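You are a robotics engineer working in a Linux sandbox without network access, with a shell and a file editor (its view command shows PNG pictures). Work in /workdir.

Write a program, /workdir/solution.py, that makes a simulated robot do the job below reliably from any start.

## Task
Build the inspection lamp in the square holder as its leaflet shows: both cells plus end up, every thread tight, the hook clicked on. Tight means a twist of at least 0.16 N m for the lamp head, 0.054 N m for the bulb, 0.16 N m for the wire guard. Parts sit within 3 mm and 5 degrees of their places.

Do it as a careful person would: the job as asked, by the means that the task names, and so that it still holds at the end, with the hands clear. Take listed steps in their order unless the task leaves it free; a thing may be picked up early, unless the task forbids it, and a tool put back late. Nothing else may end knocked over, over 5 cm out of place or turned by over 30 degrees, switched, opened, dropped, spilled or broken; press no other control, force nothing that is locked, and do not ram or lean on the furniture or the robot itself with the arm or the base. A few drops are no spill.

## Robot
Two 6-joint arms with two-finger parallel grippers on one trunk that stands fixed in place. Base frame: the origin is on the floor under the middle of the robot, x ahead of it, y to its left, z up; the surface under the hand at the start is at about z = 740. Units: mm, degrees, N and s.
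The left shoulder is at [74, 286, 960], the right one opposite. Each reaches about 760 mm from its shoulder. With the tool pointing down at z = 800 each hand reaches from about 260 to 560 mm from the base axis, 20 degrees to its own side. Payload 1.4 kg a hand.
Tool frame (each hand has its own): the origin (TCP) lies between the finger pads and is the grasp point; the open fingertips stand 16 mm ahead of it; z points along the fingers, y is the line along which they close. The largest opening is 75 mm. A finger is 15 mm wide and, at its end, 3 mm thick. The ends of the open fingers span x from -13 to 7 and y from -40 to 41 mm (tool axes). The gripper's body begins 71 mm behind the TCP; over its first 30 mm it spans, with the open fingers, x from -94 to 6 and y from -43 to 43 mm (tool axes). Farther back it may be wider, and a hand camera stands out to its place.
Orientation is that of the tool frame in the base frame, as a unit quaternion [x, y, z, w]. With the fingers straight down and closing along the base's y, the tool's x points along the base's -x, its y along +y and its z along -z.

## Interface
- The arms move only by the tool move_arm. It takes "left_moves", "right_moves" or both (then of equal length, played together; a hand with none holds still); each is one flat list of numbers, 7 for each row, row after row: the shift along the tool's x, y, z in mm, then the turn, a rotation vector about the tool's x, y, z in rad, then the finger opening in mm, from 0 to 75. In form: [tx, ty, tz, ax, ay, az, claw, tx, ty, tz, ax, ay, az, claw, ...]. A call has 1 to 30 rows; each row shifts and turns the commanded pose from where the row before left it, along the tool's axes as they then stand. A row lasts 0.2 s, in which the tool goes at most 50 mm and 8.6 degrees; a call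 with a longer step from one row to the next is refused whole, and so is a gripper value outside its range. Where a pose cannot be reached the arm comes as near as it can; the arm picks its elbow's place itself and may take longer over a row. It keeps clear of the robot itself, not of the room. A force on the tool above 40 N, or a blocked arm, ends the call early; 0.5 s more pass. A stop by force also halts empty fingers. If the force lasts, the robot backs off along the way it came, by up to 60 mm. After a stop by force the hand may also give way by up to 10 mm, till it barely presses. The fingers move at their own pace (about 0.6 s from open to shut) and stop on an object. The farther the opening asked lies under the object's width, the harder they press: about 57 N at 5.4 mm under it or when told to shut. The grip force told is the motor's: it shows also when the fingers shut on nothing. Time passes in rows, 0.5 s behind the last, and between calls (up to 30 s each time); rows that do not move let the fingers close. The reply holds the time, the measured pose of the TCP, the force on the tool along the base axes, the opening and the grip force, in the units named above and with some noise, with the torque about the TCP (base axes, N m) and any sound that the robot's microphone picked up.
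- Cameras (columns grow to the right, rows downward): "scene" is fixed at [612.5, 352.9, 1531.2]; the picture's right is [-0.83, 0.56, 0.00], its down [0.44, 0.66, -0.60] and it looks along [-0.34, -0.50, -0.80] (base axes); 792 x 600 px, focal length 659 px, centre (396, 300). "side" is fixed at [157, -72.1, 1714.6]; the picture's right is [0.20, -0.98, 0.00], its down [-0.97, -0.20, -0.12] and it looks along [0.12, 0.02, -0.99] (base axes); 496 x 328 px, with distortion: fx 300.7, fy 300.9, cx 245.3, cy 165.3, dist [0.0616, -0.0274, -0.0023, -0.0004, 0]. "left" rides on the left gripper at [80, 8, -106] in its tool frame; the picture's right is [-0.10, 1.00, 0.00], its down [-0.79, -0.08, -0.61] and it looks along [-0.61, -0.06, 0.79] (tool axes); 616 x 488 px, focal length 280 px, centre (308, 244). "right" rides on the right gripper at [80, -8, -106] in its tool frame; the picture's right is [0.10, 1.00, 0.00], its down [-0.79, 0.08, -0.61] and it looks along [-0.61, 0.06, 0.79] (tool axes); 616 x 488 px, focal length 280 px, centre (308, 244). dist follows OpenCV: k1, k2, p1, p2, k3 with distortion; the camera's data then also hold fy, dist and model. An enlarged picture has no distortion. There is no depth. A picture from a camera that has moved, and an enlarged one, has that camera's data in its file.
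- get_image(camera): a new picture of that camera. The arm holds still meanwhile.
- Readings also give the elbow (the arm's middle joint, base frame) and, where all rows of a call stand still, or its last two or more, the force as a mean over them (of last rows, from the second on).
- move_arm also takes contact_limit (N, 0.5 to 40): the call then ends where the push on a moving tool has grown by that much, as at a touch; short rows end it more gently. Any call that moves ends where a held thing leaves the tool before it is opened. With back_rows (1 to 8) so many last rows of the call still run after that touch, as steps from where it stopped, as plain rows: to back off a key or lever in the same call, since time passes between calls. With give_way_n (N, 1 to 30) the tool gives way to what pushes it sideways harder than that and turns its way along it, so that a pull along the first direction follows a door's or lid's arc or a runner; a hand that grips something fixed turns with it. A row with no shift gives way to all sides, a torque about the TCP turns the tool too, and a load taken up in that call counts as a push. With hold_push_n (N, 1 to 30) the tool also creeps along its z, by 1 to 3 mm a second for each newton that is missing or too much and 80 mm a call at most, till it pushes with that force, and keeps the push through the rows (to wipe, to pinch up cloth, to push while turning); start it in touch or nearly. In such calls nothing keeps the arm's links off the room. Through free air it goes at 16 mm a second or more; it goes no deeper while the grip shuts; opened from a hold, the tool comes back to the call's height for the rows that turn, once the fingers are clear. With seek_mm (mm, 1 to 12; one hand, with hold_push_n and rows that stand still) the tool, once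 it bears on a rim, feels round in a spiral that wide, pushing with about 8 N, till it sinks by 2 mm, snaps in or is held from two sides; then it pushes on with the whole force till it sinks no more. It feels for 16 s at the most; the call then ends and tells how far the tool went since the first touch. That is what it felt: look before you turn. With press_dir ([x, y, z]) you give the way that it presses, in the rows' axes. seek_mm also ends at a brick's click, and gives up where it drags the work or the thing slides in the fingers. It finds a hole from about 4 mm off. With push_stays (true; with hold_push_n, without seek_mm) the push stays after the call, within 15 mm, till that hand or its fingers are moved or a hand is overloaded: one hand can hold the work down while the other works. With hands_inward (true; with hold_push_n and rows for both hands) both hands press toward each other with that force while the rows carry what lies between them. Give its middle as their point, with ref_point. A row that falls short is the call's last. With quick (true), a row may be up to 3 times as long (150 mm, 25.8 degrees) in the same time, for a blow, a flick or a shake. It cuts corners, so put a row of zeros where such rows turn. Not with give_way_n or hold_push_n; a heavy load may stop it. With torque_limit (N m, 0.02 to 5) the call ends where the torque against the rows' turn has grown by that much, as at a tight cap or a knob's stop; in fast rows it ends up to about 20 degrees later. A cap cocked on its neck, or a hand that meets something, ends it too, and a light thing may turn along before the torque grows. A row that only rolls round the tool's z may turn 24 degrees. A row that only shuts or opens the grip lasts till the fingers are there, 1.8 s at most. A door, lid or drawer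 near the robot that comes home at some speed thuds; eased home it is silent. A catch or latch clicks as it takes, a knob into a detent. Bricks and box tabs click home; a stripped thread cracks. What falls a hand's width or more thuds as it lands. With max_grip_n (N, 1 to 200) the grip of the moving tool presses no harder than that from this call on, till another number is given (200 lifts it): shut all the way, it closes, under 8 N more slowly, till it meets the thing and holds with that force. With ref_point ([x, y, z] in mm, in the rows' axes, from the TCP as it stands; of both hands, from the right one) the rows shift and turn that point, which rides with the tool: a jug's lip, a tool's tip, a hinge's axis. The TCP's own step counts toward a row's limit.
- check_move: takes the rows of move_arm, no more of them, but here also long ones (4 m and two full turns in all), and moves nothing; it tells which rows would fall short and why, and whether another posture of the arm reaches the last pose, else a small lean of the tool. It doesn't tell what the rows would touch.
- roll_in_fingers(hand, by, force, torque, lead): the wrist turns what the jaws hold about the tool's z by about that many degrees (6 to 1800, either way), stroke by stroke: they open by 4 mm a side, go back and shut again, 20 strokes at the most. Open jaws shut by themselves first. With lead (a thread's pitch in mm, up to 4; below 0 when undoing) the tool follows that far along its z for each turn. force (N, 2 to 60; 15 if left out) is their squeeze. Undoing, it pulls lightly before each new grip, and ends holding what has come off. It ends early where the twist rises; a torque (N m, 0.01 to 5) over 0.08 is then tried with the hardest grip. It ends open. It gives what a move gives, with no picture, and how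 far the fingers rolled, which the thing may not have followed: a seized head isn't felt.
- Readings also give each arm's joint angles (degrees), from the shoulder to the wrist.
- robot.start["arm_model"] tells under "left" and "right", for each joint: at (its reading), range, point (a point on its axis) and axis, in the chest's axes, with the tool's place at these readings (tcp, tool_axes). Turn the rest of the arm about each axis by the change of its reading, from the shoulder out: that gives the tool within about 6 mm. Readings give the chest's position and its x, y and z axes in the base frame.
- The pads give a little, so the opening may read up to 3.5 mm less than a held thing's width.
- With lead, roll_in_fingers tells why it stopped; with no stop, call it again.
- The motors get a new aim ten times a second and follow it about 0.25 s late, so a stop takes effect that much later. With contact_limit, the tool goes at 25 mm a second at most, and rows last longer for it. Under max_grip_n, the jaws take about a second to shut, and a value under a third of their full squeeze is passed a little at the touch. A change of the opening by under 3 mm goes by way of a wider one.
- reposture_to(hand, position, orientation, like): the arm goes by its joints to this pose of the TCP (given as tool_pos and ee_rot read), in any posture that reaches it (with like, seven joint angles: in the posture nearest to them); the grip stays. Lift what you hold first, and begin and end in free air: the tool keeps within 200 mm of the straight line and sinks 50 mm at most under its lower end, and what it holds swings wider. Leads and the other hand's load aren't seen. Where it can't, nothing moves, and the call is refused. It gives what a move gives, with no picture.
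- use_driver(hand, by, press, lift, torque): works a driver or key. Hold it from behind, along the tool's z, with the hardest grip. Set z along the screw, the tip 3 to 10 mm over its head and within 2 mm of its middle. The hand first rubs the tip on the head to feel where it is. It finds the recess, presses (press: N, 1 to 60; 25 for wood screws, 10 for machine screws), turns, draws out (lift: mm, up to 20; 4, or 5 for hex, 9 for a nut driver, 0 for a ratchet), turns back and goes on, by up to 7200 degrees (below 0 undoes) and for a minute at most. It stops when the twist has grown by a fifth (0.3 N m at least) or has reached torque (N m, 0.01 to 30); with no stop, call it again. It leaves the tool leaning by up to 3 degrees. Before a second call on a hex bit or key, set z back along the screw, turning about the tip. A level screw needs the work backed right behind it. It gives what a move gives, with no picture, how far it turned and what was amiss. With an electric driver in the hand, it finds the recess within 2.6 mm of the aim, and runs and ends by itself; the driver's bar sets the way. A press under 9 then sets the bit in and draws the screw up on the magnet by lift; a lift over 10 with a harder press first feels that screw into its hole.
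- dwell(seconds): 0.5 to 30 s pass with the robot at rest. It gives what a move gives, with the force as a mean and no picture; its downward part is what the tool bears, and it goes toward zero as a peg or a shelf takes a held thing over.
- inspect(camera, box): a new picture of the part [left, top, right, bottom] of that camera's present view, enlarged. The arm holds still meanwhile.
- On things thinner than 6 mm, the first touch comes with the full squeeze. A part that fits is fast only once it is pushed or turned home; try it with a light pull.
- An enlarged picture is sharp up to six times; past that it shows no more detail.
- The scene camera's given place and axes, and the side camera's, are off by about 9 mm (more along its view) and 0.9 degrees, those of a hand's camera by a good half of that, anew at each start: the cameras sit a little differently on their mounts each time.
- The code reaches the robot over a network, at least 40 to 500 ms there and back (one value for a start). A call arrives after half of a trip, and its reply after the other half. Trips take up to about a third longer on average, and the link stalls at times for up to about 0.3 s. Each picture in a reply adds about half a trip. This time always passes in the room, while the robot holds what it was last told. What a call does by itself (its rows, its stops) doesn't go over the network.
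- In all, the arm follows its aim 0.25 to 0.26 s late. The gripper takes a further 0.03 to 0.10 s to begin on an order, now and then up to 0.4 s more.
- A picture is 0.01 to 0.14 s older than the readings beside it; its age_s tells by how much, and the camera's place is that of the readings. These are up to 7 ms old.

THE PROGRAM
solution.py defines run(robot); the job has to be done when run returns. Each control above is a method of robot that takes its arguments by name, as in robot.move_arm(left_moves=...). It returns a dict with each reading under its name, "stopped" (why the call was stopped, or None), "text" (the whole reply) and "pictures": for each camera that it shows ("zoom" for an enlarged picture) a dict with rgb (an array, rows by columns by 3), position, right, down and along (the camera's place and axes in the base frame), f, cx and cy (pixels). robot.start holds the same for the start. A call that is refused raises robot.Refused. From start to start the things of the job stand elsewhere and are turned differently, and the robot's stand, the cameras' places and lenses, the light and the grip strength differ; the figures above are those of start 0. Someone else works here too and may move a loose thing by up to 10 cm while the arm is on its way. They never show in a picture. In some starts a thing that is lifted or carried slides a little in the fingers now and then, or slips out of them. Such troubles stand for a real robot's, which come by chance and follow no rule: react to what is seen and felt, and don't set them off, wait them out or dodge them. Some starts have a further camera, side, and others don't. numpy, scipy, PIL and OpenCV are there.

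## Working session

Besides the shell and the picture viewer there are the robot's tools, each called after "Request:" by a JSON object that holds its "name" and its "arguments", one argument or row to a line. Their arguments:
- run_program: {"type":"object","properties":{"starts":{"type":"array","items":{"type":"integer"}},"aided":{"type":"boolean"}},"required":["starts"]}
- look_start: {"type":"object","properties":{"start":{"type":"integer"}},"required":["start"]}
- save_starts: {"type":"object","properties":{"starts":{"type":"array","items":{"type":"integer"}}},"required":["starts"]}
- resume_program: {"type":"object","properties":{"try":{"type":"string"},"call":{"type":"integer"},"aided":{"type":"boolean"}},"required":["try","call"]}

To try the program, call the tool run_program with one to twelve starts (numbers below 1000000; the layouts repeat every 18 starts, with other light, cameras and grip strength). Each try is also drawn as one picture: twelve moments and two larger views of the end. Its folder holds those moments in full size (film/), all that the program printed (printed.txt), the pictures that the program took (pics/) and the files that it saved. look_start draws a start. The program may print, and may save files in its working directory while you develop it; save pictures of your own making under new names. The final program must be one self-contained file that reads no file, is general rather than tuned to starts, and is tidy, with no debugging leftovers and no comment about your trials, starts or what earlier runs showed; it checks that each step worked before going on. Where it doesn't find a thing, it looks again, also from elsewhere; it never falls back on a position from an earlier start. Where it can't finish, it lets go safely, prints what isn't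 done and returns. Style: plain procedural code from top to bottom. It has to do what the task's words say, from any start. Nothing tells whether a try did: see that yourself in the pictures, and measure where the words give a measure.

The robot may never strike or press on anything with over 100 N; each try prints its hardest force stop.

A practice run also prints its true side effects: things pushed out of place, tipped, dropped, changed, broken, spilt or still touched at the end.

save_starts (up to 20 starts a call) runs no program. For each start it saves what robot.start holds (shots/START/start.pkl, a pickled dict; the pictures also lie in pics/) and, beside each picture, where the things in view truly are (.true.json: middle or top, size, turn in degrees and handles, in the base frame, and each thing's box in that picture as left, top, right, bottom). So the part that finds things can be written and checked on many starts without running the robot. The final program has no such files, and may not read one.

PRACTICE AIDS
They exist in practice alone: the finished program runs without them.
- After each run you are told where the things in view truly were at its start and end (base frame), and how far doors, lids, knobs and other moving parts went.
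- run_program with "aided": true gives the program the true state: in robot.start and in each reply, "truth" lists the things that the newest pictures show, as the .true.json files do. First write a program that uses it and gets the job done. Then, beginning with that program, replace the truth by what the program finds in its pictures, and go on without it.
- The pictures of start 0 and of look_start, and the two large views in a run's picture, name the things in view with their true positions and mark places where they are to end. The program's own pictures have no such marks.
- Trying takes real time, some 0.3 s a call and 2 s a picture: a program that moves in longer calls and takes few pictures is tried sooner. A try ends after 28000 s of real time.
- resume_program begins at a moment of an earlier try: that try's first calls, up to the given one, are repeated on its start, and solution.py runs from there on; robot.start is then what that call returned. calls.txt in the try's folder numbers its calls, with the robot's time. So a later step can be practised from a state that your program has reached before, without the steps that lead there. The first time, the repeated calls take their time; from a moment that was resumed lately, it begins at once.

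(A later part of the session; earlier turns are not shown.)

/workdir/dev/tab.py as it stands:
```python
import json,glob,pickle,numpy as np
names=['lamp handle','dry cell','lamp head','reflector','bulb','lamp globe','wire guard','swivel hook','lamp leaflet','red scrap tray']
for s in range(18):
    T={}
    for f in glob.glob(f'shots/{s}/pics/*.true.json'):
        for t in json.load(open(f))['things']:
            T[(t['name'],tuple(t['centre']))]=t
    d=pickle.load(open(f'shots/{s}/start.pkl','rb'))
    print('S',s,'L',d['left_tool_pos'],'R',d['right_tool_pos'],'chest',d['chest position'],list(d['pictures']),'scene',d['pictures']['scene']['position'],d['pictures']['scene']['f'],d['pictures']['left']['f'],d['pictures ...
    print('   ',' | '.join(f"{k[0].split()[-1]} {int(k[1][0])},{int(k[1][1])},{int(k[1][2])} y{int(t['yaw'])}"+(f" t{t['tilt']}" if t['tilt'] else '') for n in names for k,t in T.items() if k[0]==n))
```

```bash
cd /workdir; cat runs/008_start15/printed.txt; head -12 runs/008_start3/printed.txt
```

```text
[ 30.5  19.7 101.1  29.   90.3   1.1]
dead 1 [ 0.34  0.6   0.6  -0.2   0.17 -0.01] [0.2, 0.0, 0.5]
dead -1 [ 0.16 -0.51  1.61 -1.25 -0.18 -0.54] [-2.0, -2.1, -1.3]
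dead 1 [ 0.34  0.26  1.   -0.63  0.09 -0.25] [0.8, 1.9, 0.9]
dead -1 [ 0.01 -0.41  1.3  -1.19 -0.31 -0.54] [-2.0, -1.3, 0.2]
dz [0.13 0.44 0.33 0.4  0.19 0.2 ]
A 0 1 1 mean [-3.42 -0.03 -4.41 -0.07  0.12  0.59] sd [0.98 0.7  1.37 0.07 0.09 0.05]
A 1.5 8 1 mean [-3.85 -0.17 -5.16 -0.17  0.2   0.67] sd [0.54 0.38 0.73 0.06 0.08 0.07]
A 2.5 10 1 mean [-4.68 -0.22 -5.54 -0.31  0.11  0.59] sd [0.58 0.36 0.86 0.09 0.05 0.14]
A 2.5 20 1 mean [-5.18 -0.4  -5.9  -0.28  0.2   0.62] sd [0.37 0.45 0.54 0.06 0.1  0.1 ]
A 4 14 1 mean [-5.84 -0.93 -6.17 -0.31  0.27  0.68] sd [0.73 0.36 0.57 0.09 0.14 0.07]
A 2 8 2 mean [-6.52 -1.78 -7.29 -0.15  0.28  0.6 ] sd [0.14 0.67 0.69 0.05 0.09 0.11]
desc 0 [-6.1  -1.5  -7.9  -0.2   0.29  0.45]
    3 [-7.1  -1.7  -7.2  -0.23  0.4   0.46] [0.2, 0.3, 0.1]
    0 [-6.2  -2.2  -5.5  -0.03  0.19  0.39] [3.3, 1.6, 0.1]
    -3 [-7.1  -1.7  -4.9  -0.06  0.18  0.5 ] [-0.1, -0.4, 0.3]
    -6 [-7.1  -2.1  -4.1  -0.03  0.08  0.49] [0.2, -0.8, 0.0]
desc 1 [-8.   -2.4  -7.2  -0.22  0.25  0.59]
    3 [-7.4  -2.2  -6.   -0.09  0.17  0.61] [-0.1, 0.5, 0.5]
    0 [-8.4  -3.1  -6.8  -0.22  0.25  0.59] [0.8, 0.8, 0.6]
    -3 [-8.9  -2.4  -6.5  -0.09  0.17  0.61] [1.0, -0.9, 0.3]
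    -6 [-7.4  -2.   -7.4  -0.09  0.17  0.61] [0.8, 0.8, 0.4]
desc 1.5 [-8.6  -2.5  -7.6  -0.38  0.32  0.67]
    3 [-7.4  -1.8  -6.   -0.24 -0.1   0.53] [1.3, 0.6, 0.6]
    0 [-8.3  -2.4  -6.1  -0.08 -0.05  0.35] [0.3, 0.4, 1.6]
    -3 [-8.4  -2.4  -6.6  -0.19  0.15  0.58] [1.1, 1.0, 0.6]
    -6 [-8.6  -2.4  -7.6  -0.36  0.33  0.57] [-1.2, -0.6, -0.5]
desc 2.5 [-8.7  -3.2  -7.6  -0.36  0.33  0.57]
    3 [-8.9  -2.9  -9.7  -0.36  0.33  0.57] [2.8, 1.1, 1.2]
    0 [-9.2  -2.8  -7.8  -0.38  0.32  0.67] [1.1, -0.8, -1.3]
    -3 [-7.5  -0.9  -9.2  -0.38  0.32  0.67] [-2.6, -0.1, -0.1]
    -6 [-7.4  -1.8  -8.8  -0.36  0.36  0.54] [1.7, 0.7, 0.4]
[ 30.7  19.3 102.6  28.6  90.3   0.6]
dead 1 [ 0.39  0.82 -0.68 -0.18  0.41  0.17] [3.3, 0.5, 0.9]
dead -1 [-0.15  0.01 -0.03 -0.65 -0.32 -0.36] [-1.7, -0.4, -0.3]
dead 1 [ 0.2   0.79 -0.75 -0.12  0.24  0.14] [1.5, 1.4, 0.7]
dead -1 [-0.2   0.01  0.11 -0.93 -0.39 -0.28] [-0.6, -1.0, -1.1]
dz [0.24 0.4  0.38 0.32 0.34 0.24]
A 0 1 1 mean [ 2.06  1.33 -0.71  0.33 -0.25  0.17] sd [1.03 0.62 1.61 0.11 0.15 0.07]
A 1.5 8 1 mean [ 2.16  2.   -0.78  0.18 -0.13  0.08] sd [0.39 0.35 0.56 0.07 0.1  0.09]
A 2.5 10 1 mean [ 2.35  1.76 -0.23  0.13 -0.29  0.01] sd [0.23 0.4  0.43 0.03 0.18 0.13]
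A 2.5 20 1 mean [ 2.47  1.45  0.03  0.1  -0.32  0.04] sd [0.28 0.14 0.42 0.03 0.1  0.06]
A 4 14 1 mean [ 2.19  1.96  0.81  0.1  -0.22  0.09] sd [0.34 0.26 0.36 0.05 0.1  0.09]
A 2 8 2 mean [ 2.31  1.89  0.64  0.01 -0.31  0.1 ] sd [0.36 0.19 0.36 0.09 0.07 0.11]
```

```bash
cd /workdir; ls; ls dev; ls runs; cat dev/base0.py; cat dev/vis.py
```

```text
dev
pics
runs
shots
solution.py
start0
base0.py
cal_004_start1.pkl
cal_004_start10.pkl
cal_004_start16.pkl
e1.py
e2.py
e3.py
e4.py
e5.py
ims.pkl
kin.py
mont.py
o1.txt
o2.txt
o3.txt
obs.pkl
par.json
shapes0.py
shapes1.py
t1.py
t2.py
t3.py
t4.py
t5.py
t6.py
tab.py
vis.py
002_start1
003_start1
004_start1
004_start10
004_start16
005_start16
005_start8
006_start17
006_start5
006_start8
007_start15
008_start15
008_start3
import numpy as np, cv2, time, pickle
from scipy.spatial.transform import Rotation as Rot
np.set_printoptions(precision=2,suppress=True,linewidth=200)
LOG=[]
S={}
def tool(head,tilt,roll=0):
    return Rot.from_euler('ZYX',[head,-tilt,roll],degrees=True).as_matrix()@np.diag([-1.,1,-1])
def call(name,**k):
    r=getattr(S['robot'],name)(**k)
    if 'left_tool_pos' in r: S['r']=r
    return r
def pose(h):
    r=S['r']; return np.array(r[h+'_tool_pos']),Rot.from_quat(r[h+'_ee_rot']).as_matrix()
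def rows_between(p0,R0,p1,R1,w,step=35,ang=7):
    rv=Rot.from_matrix(R0.T@R1).as_rotvec()
    n=int(max(1,np.ceil(np.linalg.norm(p1-p0)/step),np.ceil(np.degrees(np.linalg.norm(rv))/ang)))
    return [list((R0@Rot.from_rotvec(rv*i/n).as_matrix()).T@(p1-p0)/n)+list(rv/n)+[w] for i in range(n)]
def play(h,rows,**k):
    for i in range(0,len(rows),30):
        r=call('move_arm',**{h+'_moves':[float(x) for row in rows[i:i+30] for x in row]},**k)
        if r['stopped'] or 'out of reach' in r['text']: print('!!',r['stopped'],[l for l in r['text'].split('\n') if 'reach' in l]); break
    return r
def go(h,p,R,w=75,**k):
    p0,R0=pose(h)
    return play(h,rows_between(p0,R0,np.array(p,float),R,w),**k)
def snap(cam,box=None,tag=''):
    r=call('get_image',camera=cam) if box is None else call('inspect',camera=cam,box=[int(b) for b in box])
    pic=list(r['pictures'].values())[0]
    LOG.append(dict(tag=tag,cam=cam,box=box,pic=pic,read={k:v for k,v in S['r'].items() if k not in('pictures','text')},truth=r.get('truth')))
    return pic
def proj(pic,P):
    d=np.asarray(P,float)-pic['position']; z=d@pic['along']
    return np.stack([pic['cx']+pic['f']*(d@pic['right'])/z,pic['cy']+pic['f']*(d@pic['down'])/z],-1)
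def begin(robot):
    S['robot']=robot;S['r']=robot.start
def dump():
    pickle.dump(dict(log=LOG,arm_model=S['robot'].start['arm_model']),open('log.pkl','wb'))
import numpy as np, cv2
from scipy.spatial.transform import Rotation as Rot

def unit(v):
    return v / np.linalg.norm(v, axis=-1, keepdims=True)

def frame(p=(0, 0, 0), R=None):
    T = np.eye(4)
    T[:3, 3] = p
    if R is not None:
        T[:3, :3] = R
    return T

def spin(deg):
    return Rot.from_euler('z', deg, degrees=True).as_matrix()

def carry(T, P):
    return np.asarray(P, float) @ T[:3, :3].T + T[:3, 3]

def inv(T):
    return frame(-T[:3, :3].T @ T[:3, 3], T[:3, :3].T)

def turned(profile, rings=(), clear=False):
    """A solid of revolution; its (r, z) section runs anticlockwise."""
    pts = np.array(profile, float)
    section = np.zeros((1300, 400), np.uint8)
    if not clear:
        cv2.fillPoly(section, [np.round(pts * 10 + (0, 30)).astype(np.int32)], 1)
        section = cv2.erode(section, np.ones((5, 5), np.uint8))
    return dict(kind='turned', profile=pts, rings=list(rings), section=section)

def block(x0, x1, y0, y1, z0, z1, edges=True):
    c = np.array([(x, y, z) for x in (x0, x1) for y in (y0, y1) for z in (z0, z1)], float)
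    pairs = [(i, i | b) for i in range(8) for b in (1, 2, 4) if not i & b]
    return hull(c, [(c[i], c[j]) for i, j in pairs] if edges else [])

def hull(corners, lines=()):
    from scipy.spatial import ConvexHull
    planes = np.unique(ConvexHull(corners).equations.round(4), axis=0)
    return dict(kind='hull', planes=planes, lines=list(lines), corners=np.array(corners, float))

def wire(path, radius):
    return dict(kind='wire', path=np.array(path, float), radius=radius)

def along(a, b, step):
    a, b = np.asarray(a, float), np.asarray(b, float)
    n = max(1, int(round(np.linalg.norm(b - a) / step)))
    return a + np.outer((np.arange(n) + .5) / n, b - a), np.tile(unit(b - a), (n, 1))

def edges_of(solid, eye, step):
    out = []
    if solid['kind'] == 'hull':
        out = [along(a, b, step) for a, b in solid['lines']]
    elif solid['kind'] == 'wire':
        for a, b in zip(solid['path'], solid['path'][1:]):
            side = unit(np.cross(b - a, eye - a)) * solid['radius']
            out += [along(a + side, b + side, step), along(a - side, b - side, step)]
    else:
        prof = solid['profile']
        rho, az = np.hypot(*eye[:2]), np.arctan2(eye[1], eye[0])
        d = unit(np.roll(prof, -1, 0) - prof)
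        normal = np.c_[d[:, 1], -d[:, 0]]
        circles = [(r, z, None) for r, z in solid['rings']]
        for i, (r, z) in enumerate(prof):
            r1, z1 = prof[(i + 1) % len(prof)]
            nr, nz = normal[i]
            if nr > 1e-6 and r + r1 > 0:
                c = (r - nz / nr * (eye[2] - z)) / rho
                for b in (np.arccos(c) * np.array([1, -1]) + az if abs(c) < 1 else ()):
                    u = np.array([np.cos(b), np.sin(b)])
                    out.append(along([*u * r, z], [*u * r1, z1], step))
            if r > 0:
                circles.append((r, z, None if d[i] @ d[i - 1] < .5 else normal[[i - 1, i]]))
        for r, z, faces in circles:
            n = max(12, int(2 * np.pi * r / step))
            b = (np.arange(n) + .5) * 2 * np.pi / n
            if faces is not None:
                front = [nr * (rho * np.cos(b) - r) + nz * (eye[2] - z) > 0 for nr, nz in faces]
                b = b[front[0] != front[1]]
            b = b + az
            out.append((np.c_[r * np.cos(b), r * np.sin(b), b * 0 + z], np.c_[-np.sin(b), np.cos(b), b * 0]))
    return out

def inside(solid, P):
    if solid['kind'] == 'hull':
        return (P @ solid['planes'][:, :3].T + solid['planes'][:, 3]).max(-1) < -.25
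    if solid['kind'] == 'turned':
        i = np.clip(P[..., 2] * 10 + 30.5, 0, 1299).astype(int)
        j = np.clip(np.hypot(P[..., 0], P[..., 1]) * 10 + .5, 0, 399).astype(int)
        return solid['section'][i, j] > 0
    return np.zeros(P.shape[:-1], bool)

RAY = np.r_[np.arange(.7, 30, .7), np.arange(30, 130, 2.5)]

def outline(shape, T, eye, step, others=()):
    """Visible edge points and their tangents in the shape's own frame."""
    local = carry(inv(T), eye)
    parts = [(e, k) for k, s in enumerate(shape) for e in edges_of(s, local, step)]
    P, D = (np.vstack([e[i] for e, _ in parts]) for i in (0, 1))
    ids = np.concatenate([np.full(len(e[0]), n) for n, (e, _) in enumerate(parts)])
    rays = P[:, None] + unit(local - P)[:, None] * RAY[:, None]
    seen = np.ones(len(P), bool)
    for solids, U in [(shape, T), *others]:
        Q = carry(inv(U) @ T, rays)
        for s in solids:
            seen[seen] = ~inside(s, Q[seen]).any(1)
    return P[seen], D[seen], ids[seen]

def view_of(pic):
    rgb = pic['rgb'].astype(np.float32)
    return dict(pose=frame(pic['position'], np.c_[pic['right'], pic['down'], pic['along']]), rgb=pic['rgb'],
                f=pic['f'], c=np.array([pic['cx'], pic['cy']]) - .5, img=cv2.GaussianBlur(np.sqrt(rgb + 8), (0, 0), .7))

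def project(view, P):
    Q = carry(inv(view['pose']), P)
    return Q[..., :2] / np.maximum(Q[..., 2:], 1) * view['f'] + view['c']

def sample(img, uv):
    return cv2.remap(img, uv[..., 0].astype(np.float32), uv[..., 1].astype(np.float32), cv2.INTER_LINEAR, borderMode=cv2.BORDER_REPLICATE)

def slopes(view, uv, n, reach):
    """Edge strength across each outline point, at whole-pixel offsets up to reach."""
    s = np.arange(-reach - 1, reach + 2)
    t = np.c_[-n[:, 1], n[:, 0]]
    line = sum(sample(view['img'], (uv + k * t)[:, None] + n[:, None] * s[:, None]) for k in (-1.5, 0, 1.5)) / 3
    return np.linalg.norm(line[:, 2:] - line[:, :-2], axis=2)

def in_picture(view, P, D):
    uv = project(view, P)
    t = unit(project(view, P + D * .1) - uv + 1e-9)
    h, w = view['img'].shape[:2]
    ok = (uv > 3).all(1) & (uv < (w - 4, h - 4)).all(1) & (carry(inv(view['pose']), P)[:, 2] > 20)
    return uv, np.c_[t[:, 1], -t[:, 0]], ok

def nearest_edges(view, uv, n, width):
    reach = int(2 * width + 2)
    g = slopes(view, uv, n, reach)
    s = np.arange(-reach + 1, reach)
    peak = (g[:, 1:-1] >= g[:, :-2]) & (g[:, 1:-1] > g[:, 2:])
    score = peak * np.tanh(g[:, 1:-1] / 1.5) * np.exp(-.5 * (s / width) ** 2)
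    k, i = score.argmax(1), np.arange(len(g))
    a, b, c = g[i, k], g[i, k + 1], g[i, k + 2]
    shift = s[k] + np.clip(.5 * (a - c) / np.minimum(a - 2 * b + c, -1e-6), -.5, .5)
    return shift, np.clip((b - .25) / .8, 0, 1) * (score[i, k] > 0)

def draw(view, shape, T, others=(), col=(255, 0, 255), im=None, k=1):
    im = cv2.resize(view['rgb'], None, fx=k, fy=k, interpolation=cv2.INTER_CUBIC) if im is None else im
    mm = np.linalg.norm(T[:3, 3] - view['pose'][:3, 3]) / view['f']
    P, D, _ = outline(shape, T, view['pose'][:3, 3], 4 * mm / k, others)
    for u, v in (project(view, carry(T, P)) + .5) * k - .5:
        if 0 <= u < im.shape[1] - 1 and 0 <= v < im.shape[0] - 1: im[int(round(v)), int(round(u))] = col
    return im
```

```bash
cd /workdir; cat dev/shapes1.py; cat dev/par.json | head -c 3000; echo; cat dev/e5.py; python3 dev/tab.py
```

```text
from shapes0 import *
import shapes0
PAR.update(
 handle=dict(b=19,bh=24,r=18.3,z1=101,rb=16,ri=13.6,h=109,z0=1.),
 bulb=dict(rt=4,zt=2.5,rs=6.8,z1=15,rn=7.2,z2=17,r3=11.3,z3=22.5,z35=26,r=12.5,z4=40,h=51),
 guard=dict(r=28.2,ri=23.5,h=16,rc=10.5,z1=76,z2=79,rs=4,z3=86.5,rw=25.5,w=1.3,za=52,rb=22.5,zb=65,rd=15,zd=74,zr=48,rr=25.5),
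 hook=dict(r=12,h=17,c=1.,w=2,z1=24,zc=41,xc=3,R=12),
 holder=dict(px=32,py=46,ph=5,ox=24.5,ix=19.5,hc=20,h=28,t=1),
 stand=dict(x=22,y=28,h=22,r=7.5))
def make(n,p):
    g=type('o',(),p)
    if n=='handle': return [block(-g.b,g.b,-g.b,g.b,g.z0,g.bh),turned([(g.ri,g.bh),(g.r,g.bh),(g.r,g.z1),(g.rb,g.z1),(g.rb,g.h),(g.ri,g.h)])]
    if n=='head': return [turned([(0,0),(g.r,0),(g.r,g.z1),(g.r2,g.z1),(g.r2,g.z2),(g.r3,g.z2),(g.r3,g.zf),(g.rs,g.zf),(g.rs,g.h),(g.ri,g.h),(g.ri,g.zf),(0,g.zf)],[(g.r,g.zk)])]
    if n=='bulb': return [turned([(0,0),(g.rt,0),(g.rs,g.zt),(g.rs,g.z1),(g.rn,g.z2),(g.r3,g.z3),(g.r,g.z35)]+arc(0,g.z4,g.r,g.h-g.z4,0,90,9))]
    if n=='guard':
        s=shapes0.make(n,p)
        for k in range(6): s.append(wire(np.array([(g.rw,0,g.h),(g.rw,0,g.za),(g.rb,0,g.zb),(g.rd,0,g.zd)])@spin(60*k).T,g.w))
        s.append(wire([spin(30*k)@(g.rr,0,g.zr) for k in range(13)],g.w));return s
    if n=='hook':
        return shapes0.make(n,p)+[wire([(0,0,g.h),(0,0,g.z1)]+[(x,0,z) for x,z in arc(g.xc,g.zc,g.R,g.R,g.a0,g.a1,9)],g.w)]
    if n=='holder':
        s=[block(-g.px,g.px,-g.py,g.py,0,g.ph)]
        sec=[(g.ix,g.ph),(g.ox,g.ph),(g.ox,g.h),(g.ox-g.t,g.h),(g.ix,g.hc)]
        for k in range(4):
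            l=g.ix if k%2 else g.ox
            a,b=[np.array([(x,y,z) for x,z in sec])@spin(90*k).T for y in(-l,l)]
            s.append(hull(np.r_[a,b],list(zip(a,b))+([] if k%2 else [(a[1],a[2]),(b[1],b[2])])))
        return s
    return shapes0.make(n,p)
{"handle": {"b": 18.847, "bh": 26.809, "r": 18.412, "z1": 99.219, "rb": 16.192, "ri": 13.528, "h": 108.566, "z0": 1.51}, "cell": {"r": 13.05, "h": 48.847, "c": 1.074, "zw": 33.996, "rn": 3.3, "hn": 50.0, "rt": 10.427}, "head": {"r": 25.692, "z1": 21.699, "r2": 22.56, "r3": 19.623, "z2": 28.585, "zf": 21.707, "rs": 9.531, "ri": 7.112, "h": 35.632, "zk": 10.321}, "reflector": {"r": 16.044, "ri": 15.092, "rb": 10.242, "h": 15.959, "zb": 1.0}, "bulb": {"rt": 3.823, "zt": 3.397, "rs": 6.781, "z1": 14.675, "rn": 7.813, "z2": 17.633, "r3": 10.771, "z3": 22.36, "z35": 25.646, "r": 12.467, "z4": 40.188, "h": 50.483}, "globe": {"r": 18.943, "z": 51.502, "h": 69.562}, "guard": {"r": 26.801, "ri": 22.79, "h": 17.981, "rc": 10.843, "z1": 76.208, "z2": 79.725, "rs": 3.924, "z3": 86.767, "rw": 24.837, "w": 1.244, "za": 59.855, "rb": 19.013, "zb": 71.912, "rd": 10.929, "zd": 76.373, "zr": 44.914, "rr": 25.796}, "hook": {"r": 11.81, "h": 17.357, "c": 0.783, "w": 2.056, "z1": 24.563, "zc": 40.815, "xc": 0.027, "R": 11.958, "a0": -50.405, "a1": 190.332}, "holder": {"px": 31.578, "py": 49.661, "ph": 4.718, "ox": 25.399, "ix": 19.577, "hc": 23.048, "h": 28.73, "t": 1.917}, "stand": {"x": 21.904, "y": 27.96, "h": 20.577, "r": 7.377}}
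J=[0,1,3,4,5,6]
def frame(p=(0,0,0),R=np.eye(3)):
    T=np.eye(4);T[:3,3]=p;T[:3,:3]=R;return T
def chain(m,q):
    T=frame([0,0,960]);tw=[]
    for i,x in zip(J,q):
        a=np.array(m['axis'][i],float);a/=np.linalg.norm(a);p=np.array(m['point'][i],float)
        tw.append((T[:3,:3]@p+T[:3,3],T[:3,:3]@a))
        R=Rot.from_rotvec(a*np.radians(x-m['at'][i])).as_matrix();T=T@frame(p-R@p,R)
    T=T@frame(m['tcp'],Rot.from_matrix(np.array(m['tool_axes']).T).as_matrix())
    return T,np.array([np.r_[np.cross(a,T[:3,3]-p)*np.pi/180,a] for p,a in tw]).T
def run(robot):
    begin(robot);h='right';m=robot.start['arm_model'][h]
    go('left',[300,400,960],tool(0,0))
    go(h,[430,-80,900],tool(30,30),40)
    q=np.array(S['r'][h+'_joint angles'])[J];T,Jac=chain(m,q);p0,R0=pose(h)
    def meas():
        p,R=pose(h);return np.r_[p-p0,Rot.from_matrix(R@R0.T).as_rotvec(degrees=True)]
    cur=np.zeros(6)
    def path(pts,**k):
        nonlocal cur
        rows=[]
        for x in pts:
            d=x-cur;Rc=Rot.from_rotvec(cur[3:],degrees=True).as_matrix()@R0;Rn=Rot.from_rotvec(x[3:],degrees=True).as_matrix()@R0
            rows.append(list(Rc.T@d[:3])+list(Rot.from_matrix(Rc.T@Rn).as_rotvec())+[40]);cur=x.copy()
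        return play(h,rows,**k)
    Ji=np.linalg.inv(Jac);print(q)
    Z=[]
    for rep in range(2):
      for s in(1,-1):
        d=np.array([1,1,-1,1,1,1])*s
        path([Jac@(d*1.5)]*2+[Jac@(d*1.5*f) for f in(.7,.4,.2,0,0)]);Z.append(Ji@meas());print('dead',s,Z[-1],S['r'][h+'_contact_force']);snap(h,[228,60,388,187],tag=f'dead{s}')
    dz=np.abs(Z[0]-Z[1]+Z[2]-Z[3])/4;print('dz',dz)
    rng=np.random.default_rng(0)
    for A,n,hold in((0,1,1),(1.5,8,1),(2.5,10,1),(2.5,20,1),(4,14,1),(2,8,2)):
        E=[]
        for k in range(6):
            x=np.r_[rng.uniform(-2,2,3),0,0,0]
            sg=np.array([1,1,-1,1,1,1])
            pts=[x+Jac@(sg*np.maximum(dz,.12)*A*(1-i/n)*(-1)**i) for i in range(n+1) for _ in range(hold)]
            path(pts);E.append(meas()-x)
            if A==2.5 and n==10: snap(h,[228,60,388,187],tag='dither')
        print('A',A,n,hold,'mean',np.mean(E,0),'sd',np.std(E,0))
    for A in(0,1,1.5,2.5):
        path([np.r_[0,0,12,0,0,0]]);path([np.r_[0,0,6,0,0,0]+Jac@(sg*np.maximum(dz,.12)*2.5*(1-i/10)*(-1)**i) for i in range(11)])
        print('desc',A,meas()-cur)
        for z in(3,0,-3,-6):
            c=cur.copy();x=np.r_[0,0,z,0,0,0]
            path([c+(x-c)*(i+1)/6+Jac@(sg*np.maximum(dz,.12)*A*(-1)**i*(i<5)) for i in range(6)]);print('   ',z,meas()-cur,S['r'][h+'_contact_force'])
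            if A in(0,1.5): snap(h,[228,60,388,187],tag=f'desc{A}')
    dump()
S 0 L [268.4, 48.5, 964.9] R [321.3, -225.7, 964.5] chest [-0.1, 0.0, 960.0] ['scene', 'right', 'left', 'side'] scene [ 612.5  352.9 1531.2] 658.6 279.7 (488, 616, 3) False False
    handle 419,104,794 y10 | cell 286,190,765 y165 | cell 242,-40,765 y84 | head 357,-187,758 y163 | reflector 446,-193,748 y178 | bulb 369,-62,770 y43 | globe 230,-199,774 y-81 | guard 445,16,783 y-174 | hook 237,-263,767 y57 | leaflet 659,-32,873 y-91 | tray 265,300,752 y-87
S 1 L [260.4, 467.3, 962.9] R [263.7, -459.0, 984.7] chest [0.0, 0.1, 960.1] ['scene', 'right', 'left', 'side'] scene [  72.2  479.6 1647.1] 824.2 279.7 (488, 616, 3) False False
    handle 615,-159,794 y-99 | cell 467,193,765 y132 | cell 520,156,765 y-168 | head 592,4,758 y-125 | reflector 504,-155,748 y143 | bulb 576,114,765 y-117 | globe 390,130,774 y169 | guard 510,-233,783 y78 | hook 424,-134,767 y23 | tray 365,300,752 y-87
S 2 L [320.1, 98.4, 964.3] R [293.0, -159.3, 999.7] chest [0.1, 0.1, 960.1] ['scene', 'right', 'left', 'side'] scene [ 100.2 -629.3 1433.6] 824.2 279.7 (488, 616, 3) False False
    handle 512,73,794 y173 | cell 368,212,765 y-126 | cell 198,49,765 y-1 | head 222,-28,758 y168 | reflector 414,61,748 y21 | bulb 376,-179,765 y-60 | globe 298,-37,774 y-79 | guard 460,-126,783 y-45 | hook 355,92,767 y71 | leaflet 671,-59,873 y-93 | tray 265,300,752 y-87
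S 3 L [315.6, 234.7, 989.4] R [288.9, -423.1, 963.8] chest [0.0, 0.1, 960.1] ['scene', 'right', 'left', 'side'] scene [  58.7 -462.3 1652.1] 658.4 279.7 (488, 616, 3) False False
    handle 616,17,794 y124 | cell 473,178,765 y125 | cell 337,282,765 y-18 | head 602,229,758 y12 | reflector 624,-58,748 y-37 | bulb 560,115,765 y-147 | globe 343,-129,774 y108 | guard 463,-116,783 y-123 | hook 322,167,767 y-174 | tray 365,400,752 y-87
S 4 L [253.8, 471.3, 964.3] R [269.0, -451.9, 1018.1] chest [0.1, -0.0, 960.0] ['scene', 'right', 'left', 'side'] scene [ 142.7  701.3 1963.6] 824.2 279.7 (488, 616, 3) False False
    handle 505,114,794 y-39 | cell 439,179,765 y102 | cell 342,167,765 y-22 | head 511,205,758 y-2 | reflector 385,33,748 y121 | bulb 580,-119,765 y-171 | globe 577,115,774 y-115 | guard 371,-201,783 y2 | hook 498,-125,767 y55 | tray 415,350,752 y-87
S 5 L [307.2, 129.3, 964.6] R [291.3, -162.9, 1023.8] chest [-0.1, -0.1, 960.2] ['scene', 'right', 'left', 'side'] scene [  48.3  691.6 1321.9] 805.5 279.7 (488, 616, 3) False False
    handle 553,-60,794 y105 | cell 528,260,765 y-35 | cell 477,81,765 y101 | head 540,11,758 y-91 | reflector 457,212,748 y93 | bulb 297,-28,765 y-23 | globe 364,-57,774 y55 | guard 552,-140,783 y-77 | hook 346,38,767 y-167 | leaflet 722,27,873 y-89 | tray 315,350,752 y-87
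S 6 L [290.2, 421.9, 995.9] R [312.9, -240.3, 996.6] chest [-0.1, 0.1, 959.9] ['scene', 'right', 'left', 'side'] scene [ 115.2 -995.1 1608.8] 824.2 279.7 (488, 616, 3) False False
    handle 328,-26,794 y-160 | cell 553,98,765 y-24 | cell 268,108,765 y45 | head 373,77,758 y108 | reflector 382,-193,748 y151 | bulb 534,-188,765 y56 | globe 485,71,774 y-111 | guard 498,-331,783 y72 | hook 343,-315,767 y102 | tray 315,250,752 y-87
S 7 L [313.0, 114.9, 964.7] R [346.6, -187.1, 964.1] chest [-0.0, -0.0, 959.9] ['scene', 'right', 'left', 'side'] scene [ 481.1  789.1 1769.6] 824.2 279.7 (488, 616, 3) False False
    handle 417,110,794 y83 | cell 336,116,765 y164 | cell 206,20,765 y28 | head 542,193,758 y48 | reflector 518,-36,748 y-107 | bulb 374,46,765 y-161 | globe 483,-102,774 y19 | guard 371,-218,783 y-75 | hook 204,-203,767 y37 | leaflet 652,-94,873 y-89 | tray 265,300,752 y-87
S 8 L [281.6, 179.7, 1001.2] R [265.5, -70.0, 994.5] chest [0.0, -0.1, 960.0] ['scene', 'right', 'left', 'side'] scene [ 451.   802.2 1358.8] 745.8 279.7 (488, 616, 3) False False
    handle 608,22,794 y121 | cell 576,301,765 y142 | cell 392,151,765 y-137 | head 614,115,758 y149 | reflector 388,251,748 y9 | bulb 515,100,770 y75 | globe 551,-67,774 y129 | guard 465,-70,783 y72 | hook 390,-105,767 y133 | tray 415,450,752 y-87
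S 9 L [295.3, 157.5, 1012.4] R [304.1, -136.2, 964.7] chest [0.0, 0.1, 959.9] ['scene', 'right', 'left', 'side'] scene [ 723.  -332.4 1532.4] 817.7 279.7 (488, 616, 3) False False
    handle 266,-167,794 y120 | cell 427,319,765 y114 | cell 411,148,765 y-94 | head 362,-63,758 y-63 | reflector 360,187,748 y93 | bulb 333,52,765 y-117 | globe 488,-53,774 y54 | guard 356,-165,783 y-171 | hook 510,27,767 y115 | leaflet 682,122,873 y-102 | tray 315,400,752 y-87
S 10 L [298.4, 150.0, 964.8] R [303.8, -137.2, 964.4] chest [-0.0, 0.0, 960.1] ['scene', 'right', 'left', 'side'] scene [ 618.  -421.3 1594.4] 778.7 279.7 (488, 616, 3) False False
    handle 372,10,794 y3 | cell 521,170,765 y-137 | cell 357,134,765 y157 | head 607,127,758 y136 | reflector 294,-150,748 y-80 | bulb 456,-112,765 y-26 | globe 510,62,774 y15 | guard 532,-189,783 y-6 | hook 394,61,767 y3 | tray 365,350,752 y-87
S 11 L [291.6, 417.8, 962.8] R [328.3, -218.2, 964.2] chest [-0.0, 0.1, 959.9] ['scene', 'right', 'left', 'side'] scene [ 383.3  633.  1585.6] 824.2 279.7 (488, 616, 3) False False
    handle 344,50,794 y81 | cell 399,116,765 y122 | cell 251,-2,765 y-85 | head 269,-120,758 y99 | reflector 507,-106,748 y-143 | bulb 434,-5,765 y-90 | globe 462,-204,774 y-56 | guard 465,-307,783 y-47 | hook 371,-193,767 y-63 | leaflet 662,-89,873 y-89 | tray 265,250,752 y-87
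S 12 L [245.7, 481.0, 989.5] R [313.1, -114.4, 964.3] chest [0.1, 0.1, 959.9] ['scene', 'right', 'left', 'side'] scene [ 733.3 1044.8 1613.2] 824.2 279.7 (488, 616, 3) False False
    handle 429,165,794 y-54 | cell 461,327,765 y108 | cell 364,10,765 y-5 | head 587,245,758 y127 | reflector 605,6,748 y179 | bulb 422,229,765 y-72 | globe 573,-72,774 y41 | guard 532,-169,783 y164 | hook 432,-109,767 y-75 | tray 365,400,752 y-87
S 13 L [309.9, 244.5, 1022.4] R [267.2, -60.6, 964.0] chest [0.1, 0.2, 960.1] ['scene', 'right', 'left', 'side'] scene [ -96.9  951.7 1537.5] 824.2 279.7 (488, 616, 3) False False
    handle 408,-4,794 y-57 | cell 544,126,765 y-53 | cell 404,196,765 y-116 | head 258,15,758 y-97 | reflector 558,60,748 y101 | bulb 312,257,765 y-23 | globe 339,-104,774 y177 | guard 505,-114,783 y-75 | hook 260,-69,767 y115 | tray 315,450,752 y-87
S 14 L [284.2, 172.3, 988.7] R [286.0, -427.2, 984.1] chest [-0.1, 0.1, 960.2] ['scene', 'right', 'left', 'side'] scene [ 567.  -692.5 1543.4] 824.2 279.7 (488, 616, 3) False False
    handle 535,-5,794 y-160 | cell 389,124,765 y171 | cell 495,136,765 y128 | head 476,73,758 y-83 | reflector 401,-81,748 y-158 | bulb 414,219,765 y-133 | globe 241,-155,774 y168 | guard 529,-115,783 y-152 | hook 327,166,767 y167 | tray 315,400,752 y-87
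S 15 L [274.8, 443.3, 997.3] R [361.7, -221.0, 964.2] chest [-0.1, 0.2, 960.1] ['scene', 'right', 'left', 'side'] scene [ 732.1 -491.2 1459. ] 764.8 279.7 (488, 616, 3) False False
    handle 551,5,794 y76 | cell 585,99,765 y-141 | cell 486,78,765 y158 | head 372,173,758 y0 | reflector 380,-173,748 y-45 | bulb 365,-2,765 y-30 | globe 494,-212,774 y38 | guard 583,-214,783 y-162 | hook 535,-115,767 y99 | tray 365,350,752 y-87
S 16 L [300.5, 144.7, 964.2] R [298.8, -147.9, 1013.6] chest [0.1, 0.1, 960.1] ['scene', 'right', 'left', 'side'] scene [ 520.9 -621.7 1375.1] 705.6 279.7 (488, 616, 3) False False
    handle 366,211,794 y1 | cell 509,160,765 y-36 | cell 301,153,765 y-84 | head 585,248,758 y-89 | reflector 325,20,748 y-160 | bulb 323,-134,765 y83 | globe 412,-125,774 y164 | guard 597,-8,783 y-102 | hook 340,-189,767 y71 | tray 365,400,752 y-87
S 17 L [267.6, 52.5, 992.5] R [347.0, -188.1, 964.2] chest [-0.0, -0.2, 959.8] ['scene', 'right', 'left', 'side'] scene [ 405.6  574.4 1444.2] 760.6 279.7 (488, 616, 3) False False
    handle 484,-212,794 y-14 | cell 531,145,765 y-1 | cell 448,203,765 y-169 | head 334,166,758 y-149 | reflector 471,75,748 y72 | bulb 573,36,765 y72 | globe 516,-147,774 y-92 | guard 553,-66,783 y167 | hook 399,-233,767 y97 | leaflet 736,-98,873 y-90 | tray 365,300,752 y-87
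```

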